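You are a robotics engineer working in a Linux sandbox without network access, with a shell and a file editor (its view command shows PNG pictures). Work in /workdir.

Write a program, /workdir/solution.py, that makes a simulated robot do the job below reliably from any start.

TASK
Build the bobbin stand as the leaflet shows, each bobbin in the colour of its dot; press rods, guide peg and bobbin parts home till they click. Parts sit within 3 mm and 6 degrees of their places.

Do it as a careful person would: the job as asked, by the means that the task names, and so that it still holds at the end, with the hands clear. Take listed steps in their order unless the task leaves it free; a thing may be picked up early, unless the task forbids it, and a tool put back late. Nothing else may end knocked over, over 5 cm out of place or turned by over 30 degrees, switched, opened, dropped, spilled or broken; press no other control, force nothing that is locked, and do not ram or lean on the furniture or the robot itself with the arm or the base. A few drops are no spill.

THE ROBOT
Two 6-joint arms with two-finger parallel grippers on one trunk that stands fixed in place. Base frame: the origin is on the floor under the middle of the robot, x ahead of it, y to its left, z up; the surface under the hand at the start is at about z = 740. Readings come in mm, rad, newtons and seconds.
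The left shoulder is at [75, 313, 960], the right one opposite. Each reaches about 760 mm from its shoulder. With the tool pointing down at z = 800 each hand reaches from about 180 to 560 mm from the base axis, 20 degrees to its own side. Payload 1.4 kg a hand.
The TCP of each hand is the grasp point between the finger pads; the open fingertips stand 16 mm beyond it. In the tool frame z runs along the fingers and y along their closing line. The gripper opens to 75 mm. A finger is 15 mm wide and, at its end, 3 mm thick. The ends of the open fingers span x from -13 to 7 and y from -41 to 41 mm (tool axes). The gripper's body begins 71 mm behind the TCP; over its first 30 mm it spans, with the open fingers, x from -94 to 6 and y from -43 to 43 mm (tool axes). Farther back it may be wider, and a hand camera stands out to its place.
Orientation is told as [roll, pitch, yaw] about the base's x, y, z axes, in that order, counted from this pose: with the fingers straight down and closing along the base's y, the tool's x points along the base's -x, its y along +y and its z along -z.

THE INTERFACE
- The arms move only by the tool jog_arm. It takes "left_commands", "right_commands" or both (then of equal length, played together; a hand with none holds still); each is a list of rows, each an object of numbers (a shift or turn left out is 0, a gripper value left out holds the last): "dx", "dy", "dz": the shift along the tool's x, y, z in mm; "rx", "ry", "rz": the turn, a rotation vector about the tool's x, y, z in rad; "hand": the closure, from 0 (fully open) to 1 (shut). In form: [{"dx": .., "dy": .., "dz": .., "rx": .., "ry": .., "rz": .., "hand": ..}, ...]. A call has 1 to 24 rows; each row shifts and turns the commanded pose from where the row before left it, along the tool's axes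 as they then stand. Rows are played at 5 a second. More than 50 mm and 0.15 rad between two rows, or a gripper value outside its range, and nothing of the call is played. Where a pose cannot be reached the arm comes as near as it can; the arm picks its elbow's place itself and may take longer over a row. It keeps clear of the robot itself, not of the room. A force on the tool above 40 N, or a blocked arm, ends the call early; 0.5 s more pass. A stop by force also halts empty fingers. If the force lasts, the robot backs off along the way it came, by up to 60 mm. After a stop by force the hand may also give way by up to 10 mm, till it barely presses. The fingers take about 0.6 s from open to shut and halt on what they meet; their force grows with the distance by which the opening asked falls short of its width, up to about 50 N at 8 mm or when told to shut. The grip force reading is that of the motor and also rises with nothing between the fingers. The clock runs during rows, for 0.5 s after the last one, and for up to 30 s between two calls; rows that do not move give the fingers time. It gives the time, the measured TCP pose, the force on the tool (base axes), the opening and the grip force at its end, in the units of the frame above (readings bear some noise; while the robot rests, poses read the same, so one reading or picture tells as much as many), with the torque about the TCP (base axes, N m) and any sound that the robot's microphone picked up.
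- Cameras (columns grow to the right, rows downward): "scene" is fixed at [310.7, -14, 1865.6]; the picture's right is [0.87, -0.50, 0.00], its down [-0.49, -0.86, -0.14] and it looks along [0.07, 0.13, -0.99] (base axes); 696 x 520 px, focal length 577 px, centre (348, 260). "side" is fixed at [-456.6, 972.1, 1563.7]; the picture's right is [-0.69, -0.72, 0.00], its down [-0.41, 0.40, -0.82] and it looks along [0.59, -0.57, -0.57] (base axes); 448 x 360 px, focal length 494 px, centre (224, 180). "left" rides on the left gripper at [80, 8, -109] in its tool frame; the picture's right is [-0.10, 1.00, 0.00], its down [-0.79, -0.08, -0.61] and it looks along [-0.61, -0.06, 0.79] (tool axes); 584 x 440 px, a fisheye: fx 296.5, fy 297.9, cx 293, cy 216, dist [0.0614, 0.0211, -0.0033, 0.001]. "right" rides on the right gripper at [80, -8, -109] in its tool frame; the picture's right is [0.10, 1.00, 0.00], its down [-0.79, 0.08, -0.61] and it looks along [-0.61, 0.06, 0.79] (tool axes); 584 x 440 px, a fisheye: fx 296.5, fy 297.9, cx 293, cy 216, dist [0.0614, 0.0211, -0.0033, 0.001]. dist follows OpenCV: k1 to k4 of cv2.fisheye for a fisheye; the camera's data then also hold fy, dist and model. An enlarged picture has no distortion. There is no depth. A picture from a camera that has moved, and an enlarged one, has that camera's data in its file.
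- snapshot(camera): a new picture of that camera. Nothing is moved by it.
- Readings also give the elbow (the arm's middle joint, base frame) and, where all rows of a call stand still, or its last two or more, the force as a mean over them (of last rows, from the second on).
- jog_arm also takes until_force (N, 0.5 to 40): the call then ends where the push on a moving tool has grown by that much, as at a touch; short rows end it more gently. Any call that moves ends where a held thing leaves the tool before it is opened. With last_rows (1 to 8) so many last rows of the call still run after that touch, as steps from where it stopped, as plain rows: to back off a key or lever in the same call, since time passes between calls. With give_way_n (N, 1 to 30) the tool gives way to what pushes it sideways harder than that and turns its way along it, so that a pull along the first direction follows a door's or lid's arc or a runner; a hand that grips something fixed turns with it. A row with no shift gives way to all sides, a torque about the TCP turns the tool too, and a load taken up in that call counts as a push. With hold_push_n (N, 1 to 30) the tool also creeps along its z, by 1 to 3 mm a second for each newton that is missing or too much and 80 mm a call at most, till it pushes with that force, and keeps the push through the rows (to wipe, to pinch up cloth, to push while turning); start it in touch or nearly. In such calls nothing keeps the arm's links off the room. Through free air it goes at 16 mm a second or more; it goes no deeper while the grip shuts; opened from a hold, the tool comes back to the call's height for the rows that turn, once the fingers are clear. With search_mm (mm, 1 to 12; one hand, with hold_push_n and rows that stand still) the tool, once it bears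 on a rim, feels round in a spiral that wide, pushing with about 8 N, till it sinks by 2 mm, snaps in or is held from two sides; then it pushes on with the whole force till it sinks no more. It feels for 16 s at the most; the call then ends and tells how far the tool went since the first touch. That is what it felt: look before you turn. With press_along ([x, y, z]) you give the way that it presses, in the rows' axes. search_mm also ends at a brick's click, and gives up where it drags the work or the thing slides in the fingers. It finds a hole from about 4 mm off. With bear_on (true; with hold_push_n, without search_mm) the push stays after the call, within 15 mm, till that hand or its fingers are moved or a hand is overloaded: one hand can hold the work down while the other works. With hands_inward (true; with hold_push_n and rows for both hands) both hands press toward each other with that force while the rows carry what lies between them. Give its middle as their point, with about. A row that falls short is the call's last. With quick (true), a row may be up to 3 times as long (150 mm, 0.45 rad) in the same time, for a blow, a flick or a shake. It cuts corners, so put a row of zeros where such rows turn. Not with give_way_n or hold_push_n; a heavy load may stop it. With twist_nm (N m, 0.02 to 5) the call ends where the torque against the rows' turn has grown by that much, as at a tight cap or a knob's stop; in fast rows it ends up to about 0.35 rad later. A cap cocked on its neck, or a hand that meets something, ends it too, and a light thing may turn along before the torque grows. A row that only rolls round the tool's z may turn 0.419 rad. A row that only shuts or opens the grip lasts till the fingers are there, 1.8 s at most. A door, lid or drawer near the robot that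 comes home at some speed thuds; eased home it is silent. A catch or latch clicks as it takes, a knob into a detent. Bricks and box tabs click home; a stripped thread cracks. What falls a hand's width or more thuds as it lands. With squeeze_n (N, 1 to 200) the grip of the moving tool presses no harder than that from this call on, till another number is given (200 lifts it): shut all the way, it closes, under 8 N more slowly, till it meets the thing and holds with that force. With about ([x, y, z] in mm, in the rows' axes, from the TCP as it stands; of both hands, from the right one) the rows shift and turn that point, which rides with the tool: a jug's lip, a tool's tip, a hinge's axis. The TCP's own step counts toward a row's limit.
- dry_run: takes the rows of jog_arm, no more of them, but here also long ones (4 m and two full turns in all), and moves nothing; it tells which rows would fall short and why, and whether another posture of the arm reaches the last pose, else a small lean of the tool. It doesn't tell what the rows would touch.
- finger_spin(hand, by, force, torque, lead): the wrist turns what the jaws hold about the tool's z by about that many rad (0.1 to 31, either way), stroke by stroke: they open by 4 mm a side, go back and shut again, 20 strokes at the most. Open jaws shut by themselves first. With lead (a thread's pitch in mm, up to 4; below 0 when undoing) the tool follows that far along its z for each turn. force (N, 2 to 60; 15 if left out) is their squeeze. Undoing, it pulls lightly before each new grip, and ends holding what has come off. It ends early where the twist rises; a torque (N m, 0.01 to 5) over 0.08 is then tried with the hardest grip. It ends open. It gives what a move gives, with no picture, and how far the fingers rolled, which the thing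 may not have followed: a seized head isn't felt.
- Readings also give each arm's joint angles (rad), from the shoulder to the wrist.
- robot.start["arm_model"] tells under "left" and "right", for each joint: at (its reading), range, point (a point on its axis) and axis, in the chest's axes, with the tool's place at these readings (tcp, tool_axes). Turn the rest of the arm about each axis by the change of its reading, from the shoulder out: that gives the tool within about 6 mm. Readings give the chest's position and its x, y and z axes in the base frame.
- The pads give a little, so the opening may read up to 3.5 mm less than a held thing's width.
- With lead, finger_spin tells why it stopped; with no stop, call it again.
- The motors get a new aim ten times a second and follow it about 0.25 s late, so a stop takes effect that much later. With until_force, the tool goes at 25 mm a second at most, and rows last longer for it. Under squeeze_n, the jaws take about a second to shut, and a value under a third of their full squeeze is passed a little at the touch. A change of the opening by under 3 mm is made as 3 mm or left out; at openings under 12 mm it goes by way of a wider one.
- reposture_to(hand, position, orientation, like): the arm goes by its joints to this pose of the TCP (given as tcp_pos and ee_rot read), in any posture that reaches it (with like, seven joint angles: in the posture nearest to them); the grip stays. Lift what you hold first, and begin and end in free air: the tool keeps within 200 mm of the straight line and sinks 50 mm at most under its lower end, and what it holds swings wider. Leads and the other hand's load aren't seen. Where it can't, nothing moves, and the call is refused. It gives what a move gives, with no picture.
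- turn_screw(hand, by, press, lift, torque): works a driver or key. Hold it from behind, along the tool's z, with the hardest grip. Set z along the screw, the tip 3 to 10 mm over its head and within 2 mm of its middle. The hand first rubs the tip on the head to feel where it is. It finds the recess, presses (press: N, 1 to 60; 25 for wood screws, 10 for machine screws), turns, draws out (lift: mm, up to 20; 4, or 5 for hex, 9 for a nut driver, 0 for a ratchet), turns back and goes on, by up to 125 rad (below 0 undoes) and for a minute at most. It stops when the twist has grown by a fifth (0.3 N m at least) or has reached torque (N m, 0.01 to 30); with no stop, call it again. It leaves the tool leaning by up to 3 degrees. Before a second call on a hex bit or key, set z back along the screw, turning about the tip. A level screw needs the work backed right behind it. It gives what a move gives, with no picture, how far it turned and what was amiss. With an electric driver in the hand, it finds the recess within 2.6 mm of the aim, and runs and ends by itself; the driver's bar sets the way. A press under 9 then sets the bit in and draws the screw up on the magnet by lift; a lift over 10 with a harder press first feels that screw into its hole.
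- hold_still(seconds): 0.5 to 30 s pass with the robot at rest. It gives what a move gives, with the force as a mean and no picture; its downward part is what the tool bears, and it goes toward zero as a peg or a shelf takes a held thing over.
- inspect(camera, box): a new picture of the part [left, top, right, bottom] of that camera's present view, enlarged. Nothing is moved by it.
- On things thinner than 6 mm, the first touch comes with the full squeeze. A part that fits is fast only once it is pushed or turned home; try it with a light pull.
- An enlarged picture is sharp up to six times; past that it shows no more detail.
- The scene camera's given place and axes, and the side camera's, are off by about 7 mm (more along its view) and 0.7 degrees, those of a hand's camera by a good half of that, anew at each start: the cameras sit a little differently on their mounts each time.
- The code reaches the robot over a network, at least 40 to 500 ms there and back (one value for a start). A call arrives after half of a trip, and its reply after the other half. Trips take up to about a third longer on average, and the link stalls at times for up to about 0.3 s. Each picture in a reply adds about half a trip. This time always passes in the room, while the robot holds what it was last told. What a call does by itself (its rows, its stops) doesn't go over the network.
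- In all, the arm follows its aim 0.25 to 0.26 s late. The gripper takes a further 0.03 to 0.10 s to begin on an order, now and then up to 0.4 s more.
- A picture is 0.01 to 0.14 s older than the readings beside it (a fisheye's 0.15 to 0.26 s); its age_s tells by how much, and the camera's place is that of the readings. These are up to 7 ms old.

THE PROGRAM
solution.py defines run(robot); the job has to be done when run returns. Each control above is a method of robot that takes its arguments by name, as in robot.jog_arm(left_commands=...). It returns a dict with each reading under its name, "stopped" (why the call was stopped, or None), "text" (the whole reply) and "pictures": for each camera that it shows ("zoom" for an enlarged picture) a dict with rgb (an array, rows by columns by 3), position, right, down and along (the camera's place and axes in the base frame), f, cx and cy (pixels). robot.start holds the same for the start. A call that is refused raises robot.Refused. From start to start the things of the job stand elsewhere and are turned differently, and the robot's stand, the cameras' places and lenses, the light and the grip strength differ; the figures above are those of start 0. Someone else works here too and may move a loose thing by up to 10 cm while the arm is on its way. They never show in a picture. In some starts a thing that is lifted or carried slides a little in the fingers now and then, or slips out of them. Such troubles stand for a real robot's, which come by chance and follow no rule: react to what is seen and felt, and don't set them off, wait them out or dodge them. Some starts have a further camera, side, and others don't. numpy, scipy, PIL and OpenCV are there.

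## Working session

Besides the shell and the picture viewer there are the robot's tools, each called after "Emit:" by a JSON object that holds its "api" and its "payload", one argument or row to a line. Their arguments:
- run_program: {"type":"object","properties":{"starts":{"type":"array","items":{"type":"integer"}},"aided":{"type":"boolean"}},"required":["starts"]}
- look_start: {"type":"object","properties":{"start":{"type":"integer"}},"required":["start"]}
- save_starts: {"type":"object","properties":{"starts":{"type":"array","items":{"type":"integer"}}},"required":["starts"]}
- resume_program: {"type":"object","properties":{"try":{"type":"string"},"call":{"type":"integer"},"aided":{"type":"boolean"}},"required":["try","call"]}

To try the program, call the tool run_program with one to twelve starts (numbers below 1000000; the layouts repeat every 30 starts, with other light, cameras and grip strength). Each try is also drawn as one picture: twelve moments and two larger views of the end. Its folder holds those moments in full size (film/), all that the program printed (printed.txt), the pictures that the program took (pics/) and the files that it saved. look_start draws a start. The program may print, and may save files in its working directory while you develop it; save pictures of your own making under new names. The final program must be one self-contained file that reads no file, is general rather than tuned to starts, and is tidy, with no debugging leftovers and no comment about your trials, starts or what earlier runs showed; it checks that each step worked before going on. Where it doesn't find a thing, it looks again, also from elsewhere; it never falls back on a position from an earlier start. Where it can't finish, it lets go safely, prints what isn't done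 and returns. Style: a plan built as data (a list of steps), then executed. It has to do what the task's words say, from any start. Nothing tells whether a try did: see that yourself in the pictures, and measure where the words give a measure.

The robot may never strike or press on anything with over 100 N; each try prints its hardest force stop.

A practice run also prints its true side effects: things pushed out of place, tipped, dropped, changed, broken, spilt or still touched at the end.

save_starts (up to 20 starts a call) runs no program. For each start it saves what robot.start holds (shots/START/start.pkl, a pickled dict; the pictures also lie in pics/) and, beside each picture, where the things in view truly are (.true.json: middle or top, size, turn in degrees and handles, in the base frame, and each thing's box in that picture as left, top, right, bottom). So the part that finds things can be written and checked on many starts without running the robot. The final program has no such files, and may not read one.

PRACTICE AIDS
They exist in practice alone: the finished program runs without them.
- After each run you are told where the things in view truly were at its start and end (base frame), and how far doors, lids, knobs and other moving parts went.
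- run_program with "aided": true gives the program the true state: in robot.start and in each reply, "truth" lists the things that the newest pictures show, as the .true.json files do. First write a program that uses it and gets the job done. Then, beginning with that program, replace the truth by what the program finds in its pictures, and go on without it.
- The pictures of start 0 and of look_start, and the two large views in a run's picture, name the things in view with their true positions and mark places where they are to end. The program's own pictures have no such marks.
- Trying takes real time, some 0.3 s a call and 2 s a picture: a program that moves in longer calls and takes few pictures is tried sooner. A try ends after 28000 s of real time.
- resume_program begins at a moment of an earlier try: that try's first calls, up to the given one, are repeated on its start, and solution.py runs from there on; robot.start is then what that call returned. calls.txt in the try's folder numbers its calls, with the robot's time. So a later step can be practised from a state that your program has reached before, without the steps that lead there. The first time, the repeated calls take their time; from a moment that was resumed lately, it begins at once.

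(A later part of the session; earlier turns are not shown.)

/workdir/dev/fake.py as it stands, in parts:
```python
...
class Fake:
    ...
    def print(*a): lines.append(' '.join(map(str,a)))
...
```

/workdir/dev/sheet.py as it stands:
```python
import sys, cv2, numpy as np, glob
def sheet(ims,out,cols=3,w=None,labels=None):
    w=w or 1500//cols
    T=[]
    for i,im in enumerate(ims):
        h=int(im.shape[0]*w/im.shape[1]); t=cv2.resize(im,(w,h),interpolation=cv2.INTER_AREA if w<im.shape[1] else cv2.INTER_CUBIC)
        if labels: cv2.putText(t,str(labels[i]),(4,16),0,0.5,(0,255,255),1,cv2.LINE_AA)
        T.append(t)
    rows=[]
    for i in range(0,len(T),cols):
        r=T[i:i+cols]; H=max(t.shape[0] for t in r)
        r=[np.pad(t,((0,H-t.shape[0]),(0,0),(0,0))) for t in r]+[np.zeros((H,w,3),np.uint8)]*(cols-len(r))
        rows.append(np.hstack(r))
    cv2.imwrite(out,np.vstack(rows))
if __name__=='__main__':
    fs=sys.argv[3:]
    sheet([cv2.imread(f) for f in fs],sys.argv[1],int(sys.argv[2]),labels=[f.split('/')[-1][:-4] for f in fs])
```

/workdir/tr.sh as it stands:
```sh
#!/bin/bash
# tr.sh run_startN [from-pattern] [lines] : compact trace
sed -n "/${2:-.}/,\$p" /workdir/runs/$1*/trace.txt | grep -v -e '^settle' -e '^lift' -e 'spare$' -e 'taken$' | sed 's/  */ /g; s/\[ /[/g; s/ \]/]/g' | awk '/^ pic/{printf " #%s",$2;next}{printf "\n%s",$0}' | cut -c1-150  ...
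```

Emit:
{"api": "run_program", "payload": {
  "starts": [30,31,32,33,35,37,39,41,43,44,48,49]
}}

```text
start 30: the program ran to its end; ended at 1606 s after 1036 calls; force stops 0; side effects: none; picture: runs/040_start30/film.png
truly, at the start (base frame, mm): bobbin stand plank middle [374.0, 146.0, 755.0], turned -52.0 degrees; orange bobbin whorl middle [218.0, 581.0, 760.0], turned -97.0 degrees; teal bobbin whorl middle [452.0, 364.0, 760.0], turned 131.0 degrees; purple bobbin whorl middle [293.0, 523.0, 760.0], turned 179.0 degrees; beech top rail middle [327.0, -198.0, 756.0], turned -79.0 degrees; white guide peg middle [246.0, -190.0, 755.0], turned -118.0 degrees; steel bobbin rod middle [452.0, -105.0, 820.0], turned -93.0 degrees; orange bobbin core middle [209.0, -136.0, 763.0], turned -130.0 degrees; orange bobbin end middle [374.0, 482.0, 761.0], turned -168.0 degrees; steel bobbin rod middle [450.0, -155.0, 820.0], turned -93.0 degrees; teal bobbin core middle [395.0, -145.0, 763.0], turned -146.0 degrees; teal bobbin end middle [418.0, 582.0, 761.0], turned -177.0 degrees; steel bobbin rod middle [447.0, -205.0, 820.0], turned -93.0 degrees; purple bobbin core middle [235.0, -80.0, 763.0], turned -91.0 degrees; purple bobbin end middle [343.0, 375.0, 761.0], turned -180.0 degrees; bobbin end tray middle [349.0, 482.0, 748.0], turned -97.0 degrees
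truly, at the end (base frame, mm): bobbin stand plank middle [372.0, 143.0, 755.0], turned -53.0 degrees; orange bobbin whorl middle [331.0, 223.0, 784.0], turned 78.0 degrees; teal bobbin whorl middle [384.0, 153.0, 784.0], turned -90.0 degrees; purple bobbin whorl middle [438.0, 83.0, 784.0], turned -72.0 degrees; beech top rail middle [385.0, 154.0, 898.0], turned -53.0 degrees; white guide peg middle [366.0, 84.0, 787.0], turned -110.0 degrees; steel bobbin rod middle [438.0, 82.0, 826.0], turned -83.0 degrees; orange bobbin core middle [331.0, 223.0, 823.0], turned -59.0 degrees; orange bobbin end middle [331.0, 223.0, 863.0], turned -154.0 degrees; steel bobbin rod middle [332.0, 223.0, 826.0], turned -33.0 degrees; teal bobbin core middle [384.0, 153.0, 823.0], turned -61.0 degrees; teal bobbin end middle [384.0, 153.0, 863.0], turned 121.0 degrees; steel bobbin rod middle [385.0, 153.0, 826.0], turned -52.0 degrees; purple bobbin core middle [438.0, 83.0, 823.0], turned -161.0 degrees; purple bobbin end middle [438.0, 83.0, 863.0], turned -166.0 degrees; bobbin core tray middle [328.0, -179.0, 755.0], turned -93.0 degrees
Trying again: a move was stopped: stopped in row 7 (right hand): the arm was blocked; the commanded pose is now the measured one.
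Trying again: the guide peg lies otherwise than it seemed.
seated guide peg True 382
seated rod True 476
seated rod True 543
seated rod True 613
seated purple whorl False 692
seated teal whorl False 767
seated orange whorl False 846
seated orange core True 976
Trying again: a move was stopped: stopped in row 8 (right hand): the arm was blocked; the commanded pose is now the measured one.
seated purple core True 1220
seated purple end True 1329
seated teal end True 1430
seated orange end True 1527
seated rail False 1593
The bobbin stand is built.

start 31: the program ran to its end; ended at 2017 s after 1119 calls; force stops 0; side effects: none; picture: runs/040_start31/film.png
truly, at the start (base frame, mm): bobbin stand plank middle [396.0, 42.0, 755.0], turned -10.0 degrees; orange bobbin whorl middle [259.0, 385.0, 760.0], turned 134.0 degrees; teal bobbin whorl middle [469.0, 257.0, 760.0], turned -60.0 degrees; purple bobbin whorl middle [392.0, 418.0, 760.0], turned 74.0 degrees; beech top rail middle [423.0, -306.0, 756.0], turned -82.0 degrees; white guide peg middle [456.0, -302.0, 755.0], turned 153.0 degrees; steel bobbin rod middle [506.0, -213.0, 820.0], turned -82.0 degrees; orange bobbin core middle [277.0, -320.0, 763.0], turned 5.0 degrees; orange bobbin end middle [537.0, 468.0, 761.0], turned 154.0 degrees; steel bobbin rod middle [513.0, -263.0, 820.0], turned -82.0 degrees; teal bobbin core middle [368.0, -266.0, 763.0], turned 106.0 degrees; teal bobbin end middle [502.0, 378.0, 761.0], turned -83.0 degrees; steel bobbin rod middle [520.0, -312.0, 820.0], turned -82.0 degrees; purple bobbin core middle [260.0, -239.0, 762.0], turned 23.0 degrees; purple bobbin end middle [379.0, 282.0, 761.0], turned -173.0 degrees; bobbin core tray middle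 [398.0, -309.0, 755.0], turned -82.0 degrees
truly, at the end (base frame, mm): bobbin stand plank middle [396.0, 42.0, 755.0], turned -10.0 degrees; orange bobbin whorl middle [311.0, 72.0, 784.0], turned 177.0 degrees; teal bobbin whorl middle [398.0, 58.0, 784.0], turned -52.0 degrees; purple bobbin whorl middle [486.0, 43.0, 784.0], turned -45.0 degrees; beech top rail middle [418.0, -306.0, 756.0], turned -83.0 degrees; white guide peg middle [432.0, -5.0, 787.0], turned -156.0 degrees; steel bobbin rod middle [399.0, 57.0, 826.0], turned -29.0 degrees; orange bobbin core middle [311.0, 72.0, 823.0], turned -138.0 degrees; orange bobbin end middle [537.0, 468.0, 761.0], turned 154.0 degrees; steel bobbin rod middle [485.0, 43.0, 826.0], turned -49.0 degrees; teal bobbin core middle [398.0, 58.0, 823.0], turned -45.0 degrees; teal bobbin end middle [502.0, 378.0, 761.0], turned -83.0 degrees; steel bobbin rod middle [312.0, 72.0, 826.0], turned -9.0 degrees; purple bobbin core middle [486.0, 43.0, 823.0], turned 179.0 degrees; purple bobbin end middle [525.0, 139.0, 755.0], turned 126.0 degrees; bobbin end tray middle [399.0, 340.0, 748.0], turned -83.0 degrees
seated guide peg True 311
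seated rod True 392
seated rod True 478
seated rod True 550
seated purple whorl False 633
seated teal whorl False 728
seated orange whorl False 808
seated purple core True 914
seated teal core True 1020
Trying again: a move was stopped: stopped in row 6 (right hand): the held thing left the tool; the commanded pose is now the measured one.
seated orange core True 1182
Trying again: a move was stopped: stopped in row 12 (left hand): the held thing left the tool; the commanded pose is now the measured one.
Trying again: the grip on the purple end is 14 mm wide.
Trying again: the grip on the purple end is 14 mm wide.
Trying again: the grip on the purple end is 14 mm wide.
Trying again: the grip on the purple end is 14 mm wide.
Trying again: the grip on the purple end is 14 mm wide.
Trying again: the grip on the purple end is 14 mm wide.
Trying again: the grip on the purple end is 14 mm wide.
Trying again: the grip on the purple end is 14 mm wide.
Trying again: the grip on the purple end is 14 mm wide.
Trying again: the grip on the purple end is 14 mm wide.
Trying again: the grip on the purple end is 14 mm wide.
Trying again: the grip on the purple end is 14 mm wide.
Trying again: the grip on the purple end is 14 mm wide.
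Giving up: too many attempts have failed.
Not done: the orange end is not fitted.
Not done: the teal end is not fitted.
Not done: the purple end is not fitted.
Not done: the rail is not fitted.

start 32: the program ran to its end; ended at 1553 s after 1051 calls; force stops 0; side effects: none; picture: runs/040_start32/film.png
truly, at the start (base frame, mm): bobbin stand plank middle [440.0, 106.0, 755.0], turned 112.0 degrees; orange bobbin whorl middle [258.0, 510.0, 760.0], turned -171.0 degrees; teal bobbin whorl middle [496.0, 383.0, 760.0], turned -89.0 degrees; purple bobbin whorl middle [408.0, 542.0, 760.0], turned -91.0 degrees; beech top rail middle [397.0, -233.0, 756.0], turned 86.0 degrees; white guide peg middle [423.0, -88.0, 761.0], turned -111.0 degrees; steel bobbin rod middle [509.0, -137.0, 820.0], turned -91.0 degrees; orange bobbin core middle [313.0, -162.0, 763.0], turned -31.0 degrees; orange bobbin end middle [259.0, 353.0, 761.0], turned -67.0 degrees; steel bobbin rod middle [508.0, -187.0, 820.0], turned -91.0 degrees; teal bobbin core middle [263.0, -258.0, 763.0], turned -121.0 degrees; teal bobbin end middle [407.0, 449.0, 761.0], turned -32.0 degrees; steel bobbin rod middle [507.0, -237.0, 820.0], turned -91.0 degrees; purple bobbin core middle [270.0, -130.0, 763.0], turned 5.0 degrees; purple bobbin end middle [406.0, 344.0, 761.0], turned -78.0 degrees; bobbin core tray middle [387.0, -214.0, 755.0], turned -91.0 degrees
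truly, at the end (base frame, mm): bobbin stand plank middle [518.0, 130.0, 755.0], turned 112.0 degrees; orange bobbin whorl middle [536.0, 43.0, 784.0], turned 168.0 degrees; teal bobbin whorl middle [502.0, 124.0, 784.0], turned -109.0 degrees; purple bobbin whorl middle [470.0, 206.0, 784.0], turned -160.0 degrees; beech top rail middle [503.0, 124.0, 898.0], turned 112.0 degrees; white guide peg middle [538.0, 186.0, 787.0], turned 96.0 degrees; steel bobbin rod middle [503.0, 124.0, 826.0], turned -71.0 degrees; orange bobbin core middle [536.0, 43.0, 823.0], turned -166.0 degrees; orange bobbin end middle [536.0, 43.0, 863.0], turned -162.0 degrees; steel bobbin rod middle [470.0, 206.0, 826.0], turned -112.0 degrees; teal bobbin core middle [502.0, 124.0, 823.0], turned -168.0 degrees; teal bobbin end middle [502.0, 124.0, 863.0], turned -73.0 degrees; steel bobbin rod middle [535.0, 43.0, 826.0], turned -59.0 degrees; purple bobbin core middle [470.0, 206.0, 823.0], turned 109.0 degrees; purple bobbin end middle [470.0, 206.0, 863.0], turned -76.0 degrees; bobbin core tray middle [386.0, -214.0, 755.0], turned -91.0 degrees
Trying again: the guide peg is not where it was.
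Trying again: the stand is not where it was.
seated guide peg True 338
seated rod True 423
seated rod True 514
seated rod True 571
seated orange whorl False 646
seated teal whorl False 712
seated purple whorl False 774
seated purple core True 943
seated teal core True 1065
seated orange core True 1173
seated orange end True 1295
seated teal end True 1416
seated purple end True 1481
seated rail False 1542
The bobbin stand is built.

start 33: the program ran to its end; ended at 1686 s after 1016 calls; force stops 0; side effects: none; picture: runs/040_start33/film.png
truly, at the start (base frame, mm): bobbin stand plank middle [463.0, -22.0, 755.0], turned 120.0 degrees; orange bobbin whorl middle [239.0, 359.0, 760.0], turned 159.0 degrees; teal bobbin whorl middle [449.0, 239.0, 760.0], turned -10.0 degrees; purple bobbin whorl middle [388.0, 432.0, 760.0], turned -159.0 degrees; beech top rail middle [417.0, -362.0, 756.0], turned -89.0 degrees; white guide peg middle [238.0, -467.0, 758.0], turned -27.0 degrees; steel bobbin rod middle [510.0, -280.0, 820.0], turned -89.0 degrees; orange bobbin core middle [462.0, -448.0, 763.0], turned -135.0 degrees; orange bobbin end middle [290.0, 262.0, 761.0], turned 80.0 degrees; steel bobbin rod middle [511.0, -330.0, 820.0], turned -89.0 degrees; teal bobbin core middle [303.0, -369.0, 763.0], turned 54.0 degrees; teal bobbin end middle [466.0, 358.0, 761.0], turned -14.0 degrees; steel bobbin rod middle [512.0, -380.0, 820.0], turned -89.0 degrees; purple bobbin core middle [324.0, -321.0, 763.0], turned -78.0 degrees; purple bobbin end middle [373.0, 272.0, 762.0], turned -99.0 degrees; bobbin end tray middle [382.0, 332.0, 748.0], turned -99.0 degrees
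truly, at the end (base frame, mm): bobbin stand plank middle [461.0, -23.0, 755.0], turned 119.0 degrees; orange bobbin whorl middle [490.0, -108.0, 784.0], turned 83.0 degrees; teal bobbin whorl middle [447.0, -30.0, 784.0], turned -36.0 degrees; purple bobbin whorl middle [404.0, 46.0, 784.0], turned 155.0 degrees; beech top rail middle [447.0, -30.0, 898.0], turned -61.0 degrees; white guide peg middle [475.0, 35.0, 787.0], turned 35.0 degrees; steel bobbin rod middle [447.0, -31.0, 826.0], turned -59.0 degrees; orange bobbin core middle [490.0, -108.0, 823.0], turned -143.0 degrees; orange bobbin end middle [490.0, -108.0, 863.0], turned 41.0 degrees; steel bobbin rod middle [404.0, 46.0, 826.0], turned -40.0 degrees; teal bobbin core middle [447.0, -30.0, 823.0], turned -157.0 degrees; teal bobbin end middle [447.0, -30.0, 863.0], turned -63.0 degrees; steel bobbin rod middle [490.0, -108.0, 826.0], turned -59.0 degrees; purple bobbin core middle [404.0, 46.0, 823.0], turned 57.0 degrees; purple bobbin end middle [404.0, 46.0, 863.0], turned -129.0 degrees; bobbin end tray middle [382.0, 332.0, 748.0], turned -99.0 degrees
Trying again: the guide peg lies otherwise than it seemed.
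seated guide peg True 285
seated rod True 348
seated rod True 426
seated rod True 484
seated orange whorl False 561
seated teal whorl False 632
Trying again: the teal end is not where it was.
seated purple whorl False 761
seated purple core True 898
seated orange core True 1049
Trying again: the teal core is not where it was.
seated teal core True 1236
seated orange end True 1359
seated teal end True 1512
seated purple end True 1610
seated rail False 1672
The bobbin stand is built.

start 35: the program ran to its end; ended at 376 s after 174 calls; force stops 0; side effects: none; picture: runs/040_start35/film.png
truly, at the start (base frame, mm): bobbin stand plank middle [457.0, 60.0, 755.0], turned 7.0 degrees; orange bobbin whorl middle [331.0, 514.0, 760.0], turned 82.0 degrees; teal bobbin whorl middle [544.0, 357.0, 760.0], turned -92.0 degrees; purple bobbin whorl middle [430.0, 508.0, 760.0], turned 83.0 degrees; beech top rail middle [442.0, -217.0, 756.0], turned -124.0 degrees; white guide peg middle [644.0, -178.0, 749.0], turned 177.0 degrees; steel bobbin rod middle [547.0, -131.0, 820.0], turned -90.0 degrees; orange bobbin core middle [329.0, -124.0, 763.0], turned -96.0 degrees; orange bobbin end middle [316.0, 310.0, 761.0], turned 94.0 degrees; steel bobbin rod middle [547.0, -181.0, 820.0], turned -90.0 degrees; teal bobbin core middle [272.0, -316.0, 781.0], turned 25.0 degrees; teal bobbin end middle [403.0, 420.0, 761.0], turned 145.0 degrees; steel bobbin rod middle [546.0, -231.0, 820.0], turned -90.0 degrees; purple bobbin core middle [295.0, -234.0, 763.0], turned -59.0 degrees; purple bobbin end middle [414.0, 305.0, 761.0], turned -47.0 degrees; bobbin core tray middle [427.0, -210.0, 755.0], turned -90.0 degrees
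truly, at the end (base frame, mm): bobbin stand plank middle [457.0, 60.0, 755.0], turned 7.0 degrees; orange bobbin whorl middle [331.0, 514.0, 760.0], turned 82.0 degrees; teal bobbin whorl middle [544.0, 357.0, 760.0], turned -92.0 degrees; purple bobbin whorl middle [430.0, 508.0, 760.0], turned 83.0 degrees; beech top rail middle [442.0, -217.0, 756.0], turned -124.0 degrees; white guide peg middle [644.0, -178.0, 749.0], turned 177.0 degrees; steel bobbin rod middle [547.0, -131.0, 820.0], turned -90.0 degrees; orange bobbin core middle [329.0, -124.0, 763.0], turned -96.0 degrees; orange bobbin end middle [316.0, 310.0, 761.0], turned 94.0 degrees; steel bobbin rod middle [547.0, -181.0, 820.0], turned -90.0 degrees; teal bobbin core middle [272.0, -316.0, 781.0], turned 25.0 degrees; teal bobbin end middle [403.0, 420.0, 761.0], turned 145.0 degrees; steel bobbin rod middle [546.0, -231.0, 820.0], turned -90.0 degrees; purple bobbin core middle [295.0, -234.0, 763.0], turned -59.0 degrees; purple bobbin end middle [414.0, 305.0, 761.0], turned -47.0 degrees; bobbin core tray middle [427.0, -210.0, 755.0], turned -90.0 degrees
Trying again: the guide peg is not where it was.
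Trying again: there is no free way for the right arm.
Trying again: there is no free way for the right arm.
Trying again: there is no free way for the right arm.
Trying again: there is no free way for the right arm.
Trying again: there is no free way for the right arm.
Trying again: there is no free way for the right arm.
Trying again: there is no free way for the right arm.
Trying again: there is no free way for the right arm.
Trying again: there is no free way for the right arm.
Trying again: there is no free way for the right arm.
Trying again: there is no free way for the right arm.
Trying again: there is no free way for the right arm.
Trying again: there is no free way for the right arm.
Giving up: too many attempts have failed.
Trying again: there is no free way for the right arm.
Trying again: there is no free way for the right arm.
Not done: the guide peg is not fitted.
Not done: the rod is not fitted.
Not done: the rod is not fitted.
Not done: the rod is not fitted.
Not done: the orange whorl is not fitted.
Not done: the teal whorl is not fitted.
Not done: the purple whorl is not fitted.
Not done: the orange core is not fitted.
Not done: the teal core is not fitted.
Not done: the purple core is not fitted.
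Not done: the orange end is not fitted.
Not done: the teal end is not fitted.
Not done: the purple end is not fitted.
Not done: the rail is not fitted.

start 37: the program ran to its end; ended at 1846 s after 1081 calls; force stops 0; side effects: none; picture: runs/040_start37/film.png
truly, at the start (base frame, mm): bobbin stand plank middle [437.0, 82.0, 755.0], turned 147.0 degrees; orange bobbin whorl middle [314.0, 472.0, 760.0], turned 152.0 degrees; teal bobbin whorl middle [525.0, 298.0, 760.0], turned -66.0 degrees; purple bobbin whorl middle [441.0, 436.0, 760.0], turned -4.0 degrees; beech top rail middle [473.0, -306.0, 756.0], turned -83.0 degrees; white guide peg middle [597.0, -193.0, 762.0], turned 167.0 degrees; steel bobbin rod middle [558.0, -216.0, 820.0], turned -83.0 degrees; orange bobbin core middle [321.0, -355.0, 763.0], turned 21.0 degrees; orange bobbin end middle [304.0, 313.0, 761.0], turned 169.0 degrees; steel bobbin rod middle [564.0, -265.0, 820.0], turned -83.0 degrees; teal bobbin core middle [519.0, -302.0, 763.0], turned -172.0 degrees; teal bobbin end middle [574.0, 452.0, 761.0], turned -15.0 degrees; steel bobbin rod middle [570.0, -315.0, 820.0], turned -83.0 degrees; purple bobbin core middle [340.0, -295.0, 763.0], turned -161.0 degrees; purple bobbin end middle [395.0, 317.0, 761.0], turned -146.0 degrees; bobbin core tray middle [448.0, -309.0, 755.0], turned -83.0 degrees
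truly, at the end (base frame, mm): bobbin stand plank middle [436.0, 81.0, 755.0], turned 146.0 degrees; orange bobbin whorl middle [500.0, 19.0, 784.0], turned 55.0 degrees; teal bobbin whorl middle [428.0, 68.0, 784.0], turned -99.0 degrees; purple bobbin whorl middle [354.0, 117.0, 784.0], turned 93.0 degrees; beech top rail middle [428.0, 67.0, 898.0], turned 146.0 degrees; white guide peg middle [422.0, 139.0, 787.0], turned -163.0 degrees; steel bobbin rod middle [354.0, 117.0, 826.0], turned -32.0 degrees; orange bobbin core middle [500.0, 19.0, 823.0], turned -169.0 degrees; orange bobbin end middle [500.0, 19.0, 863.0], turned -173.0 degrees; steel bobbin rod middle [501.0, 19.0, 826.0], turned -53.0 degrees; teal bobbin core middle [428.0, 68.0, 823.0], turned -147.0 degrees; teal bobbin end middle [428.0, 68.0, 863.0], turned 29.0 degrees; steel bobbin rod middle [427.0, 68.0, 826.0], turned -33.0 degrees; purple bobbin core middle [354.0, 117.0, 823.0], turned 95.0 degrees; purple bobbin end middle [354.0, 117.0, 863.0], turned 180.0 degrees; bobbin end tray middle [453.0, 378.0, 748.0], turned -88.0 degrees
Trying again: something is in the way of the right hand.
Trying again: something is in the way of the right hand.
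seated guide peg True 468
seated rod True 552
seated rod True 636
seated rod True 707
seated orange whorl False 779
seated teal whorl False 863
seated purple whorl False 943
seated orange core True 1048
seated teal core True 1149
seated purple core True 1244
seated orange end True 1370
Trying again: the teal end is not where it was.
Trying again: the teal end lies otherwise than it seemed.
seated teal end True 1558
seated purple end True 1659
Trying again: something is in the way of the left hand.
seated rail False 1833
The bobbin stand is built.

start 39: the program ran to its end; ended at 1613 s after 925 calls; force stops 0; side effects: none; picture: runs/040_start39/film.png
truly, at the start (base frame, mm): bobbin stand plank middle [423.0, -10.0, 755.0], turned -3.0 degrees; orange bobbin whorl middle [253.0, 467.0, 760.0], turned 85.0 degrees; teal bobbin whorl middle [420.0, 311.0, 760.0], turned 4.0 degrees; purple bobbin whorl middle [355.0, 409.0, 760.0], turned 122.0 degrees; beech top rail middle [404.0, -280.0, 756.0], turned -86.0 degrees; white guide peg middle [321.0, -188.0, 755.0], turned -62.0 degrees; steel bobbin rod middle [493.0, -193.0, 820.0], turned -86.0 degrees; orange bobbin core middle [235.0, -264.0, 763.0], turned 5.0 degrees; orange bobbin end middle [266.0, 293.0, 761.0], turned 88.0 degrees; steel bobbin rod middle [497.0, -243.0, 820.0], turned -86.0 degrees; teal bobbin core middle [280.0, -378.0, 763.0], turned -22.0 degrees; teal bobbin end middle [522.0, 410.0, 761.0], turned -115.0 degrees; steel bobbin rod middle [501.0, -293.0, 820.0], turned -86.0 degrees; purple bobbin core middle [313.0, -239.0, 762.0], turned -177.0 degrees; purple bobbin end middle [232.0, 373.0, 761.0], turned 82.0 degrees; bobbin core tray middle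 [380.0, -282.0, 755.0], turned -86.0 degrees
truly, at the end (base frame, mm): bobbin stand plank middle [422.0, -10.0, 755.0], turned -3.0 degrees; orange bobbin whorl middle [335.0, 10.0, 784.0], turned -87.0 degrees; teal bobbin whorl middle [422.0, 6.0, 784.0], turned -86.0 degrees; purple bobbin whorl middle [511.0, 1.0, 784.0], turned -11.0 degrees; beech top rail middle [422.0, 6.0, 898.0], turned 177.0 degrees; white guide peg middle [464.0, -53.0, 787.0], turned -91.0 degrees; steel bobbin rod middle [423.0, 6.0, 826.0], turned -64.0 degrees; orange bobbin core middle [335.0, 10.0, 823.0], turned -89.0 degrees; orange bobbin end middle [335.0, 10.0, 863.0], turned 97.0 degrees; steel bobbin rod middle [510.0, 1.0, 826.0], turned -52.0 degrees; teal bobbin core middle [422.0, 6.0, 823.0], turned 102.0 degrees; teal bobbin end middle [422.0, 6.0, 863.0], turned -166.0 degrees; steel bobbin rod middle [335.0, 10.0, 826.0], turned -33.0 degrees; purple bobbin core middle [511.0, 1.0, 823.0], turned 110.0 degrees; purple bobbin end middle [511.0, 1.0, 863.0], turned 15.0 degrees; bobbin core tray middle [379.0, -282.0, 755.0], turned -86.0 degrees
Trying again: the right arm fell short.
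seated guide peg True 300
seated rod True 390
seated rod True 470
seated rod True 557
seated purple whorl False 633
seated teal whorl False 706
seated orange whorl False 787
Trying again: the purple core is not where it was.
seated purple core True 939
seated teal core True 1077
seated orange core True 1181
seated purple end True 1303
seated teal end True 1420
seated orange end True 1528
seated rail False 1600
The bobbin stand is built.

start 41: the program ran to its end; ended at 1480 s after 1018 calls; force stops 0; side effects: none; picture: runs/040_start41/film.png
truly, at the start (base frame, mm): bobbin stand plank middle [512.0, 141.0, 755.0], turned 17.0 degrees; orange bobbin whorl middle [401.0, 493.0, 760.0], turned 156.0 degrees; teal bobbin whorl middle [583.0, 391.0, 760.0], turned -96.0 degrees; purple bobbin whorl middle [503.0, 493.0, 760.0], turned 152.0 degrees; beech top rail middle [486.0, -171.0, 756.0], turned -91.0 degrees; white guide peg middle [437.0, -221.0, 755.0], turned 126.0 degrees; steel bobbin rod middle [582.0, -93.0, 820.0], turned -91.0 degrees; orange bobbin core middle [320.0, -209.0, 762.0], turned 20.0 degrees; orange bobbin end middle [351.0, 360.0, 761.0], turned -57.0 degrees; steel bobbin rod middle [582.0, -143.0, 820.0], turned -91.0 degrees; teal bobbin core middle [375.0, -207.0, 762.0], turned -42.0 degrees; teal bobbin end middle [373.0, 590.0, 761.0], turned -23.0 degrees; steel bobbin rod middle [581.0, -193.0, 820.0], turned -91.0 degrees; purple bobbin core middle [438.0, -128.0, 763.0], turned 18.0 degrees; purple bobbin end middle [647.0, 498.0, 761.0], turned -179.0 degrees; bobbin end tray middle [485.0, 462.0, 748.0], turned -96.0 degrees
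truly, at the end (base frame, mm): bobbin stand plank middle [511.0, 141.0, 755.0], turned 17.0 degrees; orange bobbin whorl middle [422.0, 130.0, 784.0], turned 127.0 degrees; teal bobbin whorl middle [506.0, 156.0, 784.0], turned -123.0 degrees; purple bobbin whorl middle [591.0, 182.0, 784.0], turned 104.0 degrees; beech top rail middle [507.0, 156.0, 898.0], turned 17.0 degrees; white guide peg middle [565.0, 116.0, 787.0], turned 143.0 degrees; steel bobbin rod middle [590.0, 182.0, 826.0], turned -56.0 degrees; orange bobbin core middle [422.0, 130.0, 823.0], turned -176.0 degrees; orange bobbin end middle [422.0, 130.0, 863.0], turned -91.0 degrees; steel bobbin rod middle [506.0, 156.0, 826.0], turned -72.0 degrees; teal bobbin core middle [506.0, 156.0, 823.0], turned -4.0 degrees; teal bobbin end middle [506.0, 156.0, 863.0], turned -89.0 degrees; steel bobbin rod middle [422.0, 130.0, 826.0], turned -54.0 degrees; purple bobbin core middle [591.0, 182.0, 823.0], turned 178.0 degrees; purple bobbin end middle [591.0, 182.0, 863.0], turned 175.0 degrees; bobbin core tray middle [460.0, -170.0, 755.0], turned -90.0 degrees
seated guide peg True 269
seated rod True 364
seated rod True 424
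seated rod True 504
seated purple whorl False 564
seated teal whorl False 631
seated orange whorl False 698
seated purple core True 795
seated teal core True 925
seated orange core True 1017
Trying again: a move was stopped: stopped in row 5 (left hand): the held thing left the tool; the commanded pose is now the measured one.
seated purple end True 1166
seated teal end True 1274
seated orange end True 1370
seated rail False 1468
The bobbin stand is built.

start 43: the program ran to its end; ended at 1922 s after 1043 calls; force stops 0; side effects: none; picture: runs/040_start43/film.png
truly, at the start (base frame, mm): bobbin stand plank middle [446.0, 77.0, 755.0], turned -178.0 degrees; orange bobbin whorl middle [319.0, 470.0, 760.0], turned -66.0 degrees; teal bobbin whorl middle [521.0, 342.0, 760.0], turned 38.0 degrees; purple bobbin whorl middle [421.0, 513.0, 760.0], turned 158.0 degrees; beech top rail middle [463.0, -243.0, 756.0], turned 124.0 degrees; white guide peg middle [586.0, -233.0, 760.0], turned -128.0 degrees; steel bobbin rod middle [538.0, -134.0, 820.0], turned -85.0 degrees; orange bobbin core middle [309.0, -186.0, 762.0], turned 50.0 degrees; orange bobbin end middle [302.0, 352.0, 761.0], turned -78.0 degrees; steel bobbin rod middle [543.0, -183.0, 820.0], turned -85.0 degrees; teal bobbin core middle [315.0, -142.0, 762.0], turned -142.0 degrees; teal bobbin end middle [610.0, 443.0, 761.0], turned -59.0 degrees; steel bobbin rod middle [547.0, -233.0, 820.0], turned -85.0 degrees; purple bobbin core middle [372.0, -127.0, 763.0], turned -92.0 degrees; purple bobbin end middle [428.0, 378.0, 761.0], turned 26.0 degrees; bobbin core tray middle [426.0, -224.0, 755.0], turned -85.0 degrees
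truly, at the end (base frame, mm): bobbin stand plank middle [445.0, 76.0, 755.0], turned -177.0 degrees; orange bobbin whorl middle [533.0, 64.0, 784.0], turned -113.0 degrees; teal bobbin whorl middle [445.0, 60.0, 784.0], turned -13.0 degrees; purple bobbin whorl middle [357.0, 55.0, 784.0], turned 33.0 degrees; beech top rail middle [446.0, 59.0, 898.0], turned -177.0 degrees; white guide peg middle [399.0, 113.0, 787.0], turned 72.0 degrees; steel bobbin rod middle [533.0, 64.0, 826.0], turned -57.0 degrees; orange bobbin core middle [533.0, 64.0, 823.0], turned 160.0 degrees; orange bobbin end middle [533.0, 64.0, 863.0], turned -23.0 degrees; steel bobbin rod middle [446.0, 60.0, 826.0], turned -67.0 degrees; teal bobbin core middle [445.0, 60.0, 823.0], turned -103.0 degrees; teal bobbin end middle [445.0, 60.0, 863.0], turned -105.0 degrees; steel bobbin rod middle [358.0, 55.0, 826.0], turned -133.0 degrees; purple bobbin core middle [357.0, 55.0, 823.0], turned -104.0 degrees; purple bobbin end middle [357.0, 55.0, 863.0], turned -18.0 degrees; bobbin core tray middle [426.0, -224.0, 755.0], turned -85.0 degrees
seated guide peg True 404
seated rod True 499
Trying again: something is in the way of the left hand.
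seated rod True 675
seated rod True 749
seated orange whorl False 822
seated teal whorl False 924
seated purple whorl False 1011
seated orange core True 1124
seated teal core True 1295
Trying again: a move was stopped: stopped in row 7 (right hand): the arm was blocked; the commanded pose is now the measured one.
seated orange end True 1588
seated teal end True 1717
seated purple end True 1832
seated rail False 1907
The bobbin stand is built.

start 44: the program ran to its end; ended at 2034 s after 1242 calls; force stops 0; side effects: none; picture: runs/040_start44/film.png
truly, at the start (base frame, mm): bobbin stand plank middle [407.0, 135.0, 755.0], turned -24.0 degrees; orange bobbin whorl middle [294.0, 503.0, 760.0], turned -76.0 degrees; teal bobbin whorl middle [533.0, 454.0, 760.0], turned -130.0 degrees; purple bobbin whorl middle [282.0, 341.0, 760.0], turned -36.0 degrees; beech top rail middle [417.0, -215.0, 756.0], turned -95.0 degrees; white guide peg middle [334.0, -122.0, 755.0], turned -151.0 degrees; steel bobbin rod middle [519.0, -144.0, 820.0], turned -95.0 degrees; orange bobbin core middle [327.0, -186.0, 763.0], turned 168.0 degrees; orange bobbin end middle [271.0, 588.0, 756.0], turned 0.0 degrees; steel bobbin rod middle [514.0, -194.0, 820.0], turned -95.0 degrees; teal bobbin core middle [361.0, -262.0, 763.0], turned 156.0 degrees; teal bobbin end middle [463.0, 560.0, 761.0], turned 33.0 degrees; steel bobbin rod middle [510.0, -244.0, 820.0], turned -95.0 degrees; purple bobbin core middle [270.0, -143.0, 763.0], turned 33.0 degrees; purple bobbin end middle [422.0, 421.0, 761.0], turned -123.0 degrees; bobbin core tray middle [392.0, -213.0, 755.0], turned -95.0 degrees
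truly, at the end (base frame, mm): bobbin stand plank middle [405.0, 136.0, 755.0], turned -24.0 degrees; orange bobbin whorl middle [331.0, 186.0, 784.0], turned 88.0 degrees; teal bobbin whorl middle [412.0, 150.0, 784.0], turned 39.0 degrees; purple bobbin whorl middle [492.0, 115.0, 784.0], turned -48.0 degrees; beech top rail middle [411.0, 151.0, 898.0], turned -24.0 degrees; white guide peg middle [429.0, 82.0, 787.0], turned -125.0 degrees; steel bobbin rod middle [492.0, 115.0, 826.0], turned -79.0 degrees; orange bobbin core middle [331.0, 186.0, 823.0], turned -99.0 degrees; orange bobbin end middle [331.0, 186.0, 863.0], turned -104.0 degrees; steel bobbin rod middle [331.0, 186.0, 826.0], turned 145.0 degrees; teal bobbin core middle [412.0, 150.0, 823.0], turned -96.0 degrees; teal bobbin end middle [412.0, 150.0, 863.0], turned -12.0 degrees; steel bobbin rod middle [412.0, 151.0, 826.0], turned -103.0 degrees; purple bobbin core middle [492.0, 115.0, 823.0], turned 75.0 degrees; purple bobbin end middle [492.0, 115.0, 863.0], turned -108.0 degrees; bobbin core tray middle [389.0, -195.0, 755.0], turned -91.0 degrees
seated guide peg True 264
seated rod True 361
Trying again: something is in the way of the right hand.
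Trying again: something is in the way of the right hand.
Trying again: something is in the way of the right hand.
Trying again: the right arm fell short.
Trying again: something is in the way of the left hand.
Trying again: the rod is not where it was.
seated rod True 723
Trying again: there is no way to take the rod.
seated rod True 824
seated purple whorl False 914
seated teal whorl False 987
seated orange whorl False 1061
Trying again: something is in the way of the left hand.
seated purple core True 1307
seated teal core True 1460
seated orange core True 1562
seated purple end True 1715
seated teal end True 1801
seated orange end True 1901
Trying again: something is in the way of the left hand.
seated rail False 2023
The bobbin stand is built.

start 48: the program ran to its end; ended at 2113 s after 1049 calls; force stops 0; side effects: none; picture: runs/040_start48/film.png
truly, at the start (base frame, mm): bobbin stand plank middle [314.0, -2.0, 755.0], turned -67.0 degrees; orange bobbin whorl middle [265.0, 328.0, 760.0], turned 7.0 degrees; teal bobbin whorl middle [450.0, 311.0, 760.0], turned -115.0 degrees; purple bobbin whorl middle [341.0, 373.0, 760.0], turned -87.0 degrees; beech top rail middle [345.0, -341.0, 756.0], turned -86.0 degrees; white guide peg middle [306.0, -346.0, 755.0], turned 2.0 degrees; steel bobbin rod middle [434.0, -255.0, 820.0], turned -86.0 degrees; orange bobbin core middle [380.0, -346.0, 762.0], turned 168.0 degrees; orange bobbin end middle [258.0, 223.0, 761.0], turned 57.0 degrees; steel bobbin rod middle [438.0, -304.0, 820.0], turned -86.0 degrees; teal bobbin core middle [183.0, -377.0, 763.0], turned -8.0 degrees; teal bobbin end middle [438.0, 418.0, 761.0], turned 55.0 degrees; steel bobbin rod middle [442.0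, -354.0, 820.0], turned -86.0 degrees; purple bobbin core middle [420.0, -439.0, 763.0], turned 82.0 degrees; purple bobbin end middle [347.0, 268.0, 762.0], turned -87.0 degrees; bobbin end tray middle [344.0, 328.0, 748.0], turned -87.0 degrees
truly, at the end (base frame, mm): bobbin stand plank middle [313.0, -3.0, 755.0], turned -67.0 degrees; orange bobbin whorl middle [293.0, 85.0, 784.0], turned 82.0 degrees; teal bobbin whorl middle [328.0, 4.0, 784.0], turned 26.0 degrees; purple bobbin whorl middle [363.0, -77.0, 784.0], turned -101.0 degrees; beech top rail middle [328.0, 4.0, 898.0], turned 113.0 degrees; white guide peg middle [294.0, -59.0, 787.0], turned 34.0 degrees; steel bobbin rod middle [363.0, -77.0, 826.0], turned -47.0 degrees; orange bobbin core middle [293.0, 85.0, 823.0], turned 163.0 degrees; orange bobbin end middle [293.0, 85.0, 864.0], turned 78.0 degrees; steel bobbin rod middle [293.0, 84.0, 826.0], turned -7.0 degrees; teal bobbin core middle [328.0, 4.0, 823.0], turned 120.0 degrees; teal bobbin end middle [328.0, 4.0, 863.0], turned 26.0 degrees; steel bobbin rod middle [328.0, 4.0, 826.0], turned -7.0 degrees; purple bobbin core middle [363.0, -77.0, 823.0], turned -109.0 degrees; purple bobbin end middle [363.0, -77.0, 863.0], turned -114.0 degrees; bobbin core tray middle [321.0, -343.0, 755.0], turned -86.0 degrees
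seated guide peg True 343
seated rod True 445
seated rod True 537
seated rod True 624
seated purple whorl False 721
seated teal whorl False 810
seated orange whorl False 890
seated orange core True 1056
Trying again: there is no free way for the left arm.
Trying again: there is no free way for the left arm.
Trying again: there is no free way for the left arm.
Trying again: the teal core is not where it was.
Trying again: the teal core is not where it was.
seated teal core True 1490
seated purple core True 1662
seated purple end True 1786
seated teal end True 1914
seated orange end True 2019
seated rail False 2095
The bobbin stand is built.

start 49: the program ran to its end; ended at 1428 s after 1036 calls; force stops 0; side effects: none; picture: runs/040_start49/film.png
truly, at the start (base frame, mm): bobbin stand plank middle [530.0, 104.0, 755.0], turned -73.0 degrees; orange bobbin whorl middle [324.0, 495.0, 760.0], turned 99.0 degrees; teal bobbin whorl middle [585.0, 360.0, 760.0], turned 35.0 degrees; purple bobbin whorl middle [469.0, 517.0, 760.0], turned -133.0 degrees; beech top rail middle [525.0, -245.0, 756.0], turned -106.0 degrees; white guide peg middle [368.0, -276.0, 755.0], turned 76.0 degrees; steel bobbin rod middle [638.0, -194.0, 820.0], turned -106.0 degrees; orange bobbin core middle [379.0, -149.0, 763.0], turned -14.0 degrees; orange bobbin end middle [341.0, 346.0, 761.0], turned 154.0 degrees; steel bobbin rod middle [625.0, -242.0, 820.0], turned -106.0 degrees; teal bobbin core middle [445.0, -286.0, 763.0], turned -28.0 degrees; teal bobbin end middle [579.0, 513.0, 761.0], turned -20.0 degrees; steel bobbin rod middle [611.0, -290.0, 820.0], turned -106.0 degrees; purple bobbin core middle [482.0, -133.0, 763.0], turned 41.0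 degrees; purple bobbin end middle [464.0, 377.0, 762.0], turned -92.0 degrees; bobbin end tray middle [466.0, 437.0, 748.0], turned -92.0 degrees
truly, at the end (base frame, mm): bobbin stand plank middle [530.0, 104.0, 755.0], turned -73.0 degrees; orange bobbin whorl middle [520.0, 193.0, 784.0], turned -146.0 degrees; teal bobbin whorl middle [545.0, 108.0, 784.0], turned -19.0 degrees; purple bobbin whorl middle [571.0, 25.0, 784.0], turned -178.0 degrees; beech top rail middle [545.0, 108.0, 898.0], turned -73.0 degrees; white guide peg middle [505.0, 50.0, 787.0], turned -174.0 degrees; steel bobbin rod middle [519.0, 193.0, 826.0], turned -63.0 degrees; orange bobbin core middle [520.0, 193.0, 823.0], turned 94.0 degrees; orange bobbin end middle [520.0, 193.0, 863.0], turned 178.0 degrees; steel bobbin rod middle [545.0, 109.0, 826.0], turned -54.0 degrees; teal bobbin core middle [545.0, 108.0, 823.0], turned -109.0 degrees; teal bobbin end middle [545.0, 108.0, 863.0], turned -104.0 degrees; steel bobbin rod middle [571.0, 24.0, 826.0], turned -74.0 degrees; purple bobbin core middle [571.0, 25.0, 823.0], turned -139.0 degrees; purple bobbin end middle [571.0, 25.0, 863.0], turned -140.0 degrees; bobbin end tray middle [466.0, 437.0, 748.0], turned -92.0 degrees
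seated guide peg True 258
seated rod True 321
Trying again: something is in the way of the right hand.
seated rod True 407
seated rod True 483
seated purple whorl False 557
seated teal whorl False 611
seated orange whorl False 678
seated orange core True 768
seated teal core True 862
seated purple core True 974
seated purple end True 1083
Trying again: something is in the way of the left hand.
seated teal end True 1202
seated orange end True 1329
seated rail False 1416
The bobbin stand is built.
```

```bash
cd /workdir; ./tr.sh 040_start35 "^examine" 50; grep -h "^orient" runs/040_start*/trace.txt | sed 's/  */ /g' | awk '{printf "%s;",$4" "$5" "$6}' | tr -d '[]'
```

```text
examine 0.37 0.3 [0.36 1.28 -1.41 -0.78 -3.38 -0.02] #3
CHECKPOINT 89 cpu 23
plank 0.94 218
 plank moved by 0.09
 followed [-2. 3. 14. -8. 1. -4.]
 followed [-2. 10. -17. 13. -3. 1.]
 followed [1. -8. 22. -17. -2. 0.]
 followed [6. 1. -8. 6. 2. 7.]
 followed [-4. -2. -2. 5. -1. -3.]
 followed [-0. -1. 2. -2. -4. 1.]
 followed [-4. -10. 10. -10. -5. -7.]
 followed [5. 7. 2. -2. 3. 3.]
tray 1.0 0.76 428.0 -210.0 270.0
 guess rod 1.0 0.91 [549.48 -131.15 819.52] 
 guess rod 1.0 0.89 [549.19 -181. 819.01] 
 guess rod 1.0 0.87 [547.96 -231.41 819.8] 
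 guess teal core 0.98 0.88 [274.3 -316.79 781.32] 
 guess orange core 0.99 0.85 [331.38 -124.21 764.7] 
 guess rail 0.87 0.92 [444.24 -218.91 757.09] 
 guess purple core 0.99 0.73 [297.94 -234.37 763.45] 
 guess guide peg 0.85 0.57 [642.27 -178.8 749.15]  #4
 followed [-1. 2. -9. 10. -4. 0.]
examine 0.35 0.21 [-1.44 0.15 0.33 -0.93 0.67 0.03] #5
 followed [1. 11. -3. 1. 3. 4.]
 followed [2. -11. 4. -4. -2. -2.]
 followed [-3. 6. -9. 6. -3. 2.]
 followed [-1. -6. 5. -6. 2. 1.]
 followed [1. 7. -6. 8. -4. -2.]
 followed [1. -11. 19. -15. 4. -4.]
 followed [0. -3. 0. 6. 3. 5.]
 followed [0. -4. 8. -3. -0. -4.]
 followed [1. 10. -18. 11. 3. 3.]
 followed [-6. 11. -13. 3. -1. -2.]
 followed [9. -7. 14. -4. -1. 6.]
 followed [-3. 4. -8. 0. -1. -6.]
 followed [-3. -7. 15. -11. -3. -2.]
 followed [-2. 7. -9. 7. 1. 1.]
tray 1.08 0.76 428.0 -210.0 270.0
 guess rod 1.0 0.92 [548.57 -131.28 819.83] 
 guess rod 1.0 0.88 [548.09 -181. 820.09] 
 guess rod 1.0 0.86 [548.49 -230.76 819.47] 
 guess teal core 0.99 0.85 [273.92 -316.06 781.45] 
 guess rail 0.95 0.88 [445.23 -216.44 757.2] 
 guess orange core 0.99 0.77 [331.33 -123.37 762.66] 
 guess purple core 0.99 0.71 [298.11 -233.6 764.63] 
 guess guide peg 0.85 0.41 [645.03 -166.61 749.21] 
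 guess guide peg 0.85 0.38 [644.61 -161.45 750.87] 
 guess guide peg 0.58 0.47 [645.58 -186.68 751.25]  #6
 followed [3. -6. 2. 4. 2. 0.]

 3.28 16.47; 4.25 14.16;18.01 3.66 ; 2.82 16.08; 3.51 17.37; 3.13 16.67; 2.97 16.87; 4.06 14.18;16.22 3.54 ;17.69 3.08 ; 2.97 16.95; 4.33 17.25;16.28 3.68 ;16.42 3.47 ; 2.66 15.13;17.07 2.67 ;16.13 3.6 ;15.5 3.8 ; 3.9 16.37;16.13 3.23 ;17.28 3.02 ; 3.46 16.07; 4.06 17.; 4.07 16.58; 3.59 15.53;16.92 3.64 ;15.79 3.39 ;16.34 3.47 ; 3.21 16.55;13.91 4.24 ; 4.37 16.85; 3.59 15.62; 3.63 15.64; 3.89 16.05; 3.31 14.05;16.47 4.2 ;15.85 3.46 ;17.33 3.12 ;
```

```bash
cd /workdir; ./tr.sh 040_start35 "guide peg 0.58 0.47" 22 | grep -v followed; python dev/sheet.py /tmp/v.png 2 runs/040_start35/v003_examine.jpg runs/040_start35/v005_examine.jpg runs/040_start35/v007*.jpg runs/040_start35/v008*.jpg; python -c "
import cv2; print(cv2.imread('/tmp/v.png').shape)"
```

```text
 guess guide peg 0.58 0.47 [645.58 -186.68 751.25]  #6
examine 0.49 0.3 [-0.27 -2.26 6.85 -8.13 -0.52 0.48] #7
=== guide peg right -3.53 40 50 rest 320.5
round 0.49 65 [-1.53 1.8 -0.81]
 neighbour rod 0.0 0.0
 neighbour rod 0.91 22
 neighbour rod 0.97 39
sharpen guide peg 0.24 0.25 181 [-1.88 -0.7 -1.19 -0.81 1.5 0.] #8
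TROUBLE the guide peg is not where it was
plank 0.94 218
 plank moved by 0.02
TROUBLE there is no free way for the right arm
plank 0.93 218
 plank moved by 0.04
TROUBLE there is no free way for the right arm
plank 0.93 218
 plank moved by 0.12
TROUBLE there is no free way for the right arm
plank 0.95 218

(1500, 1500, 3)
```

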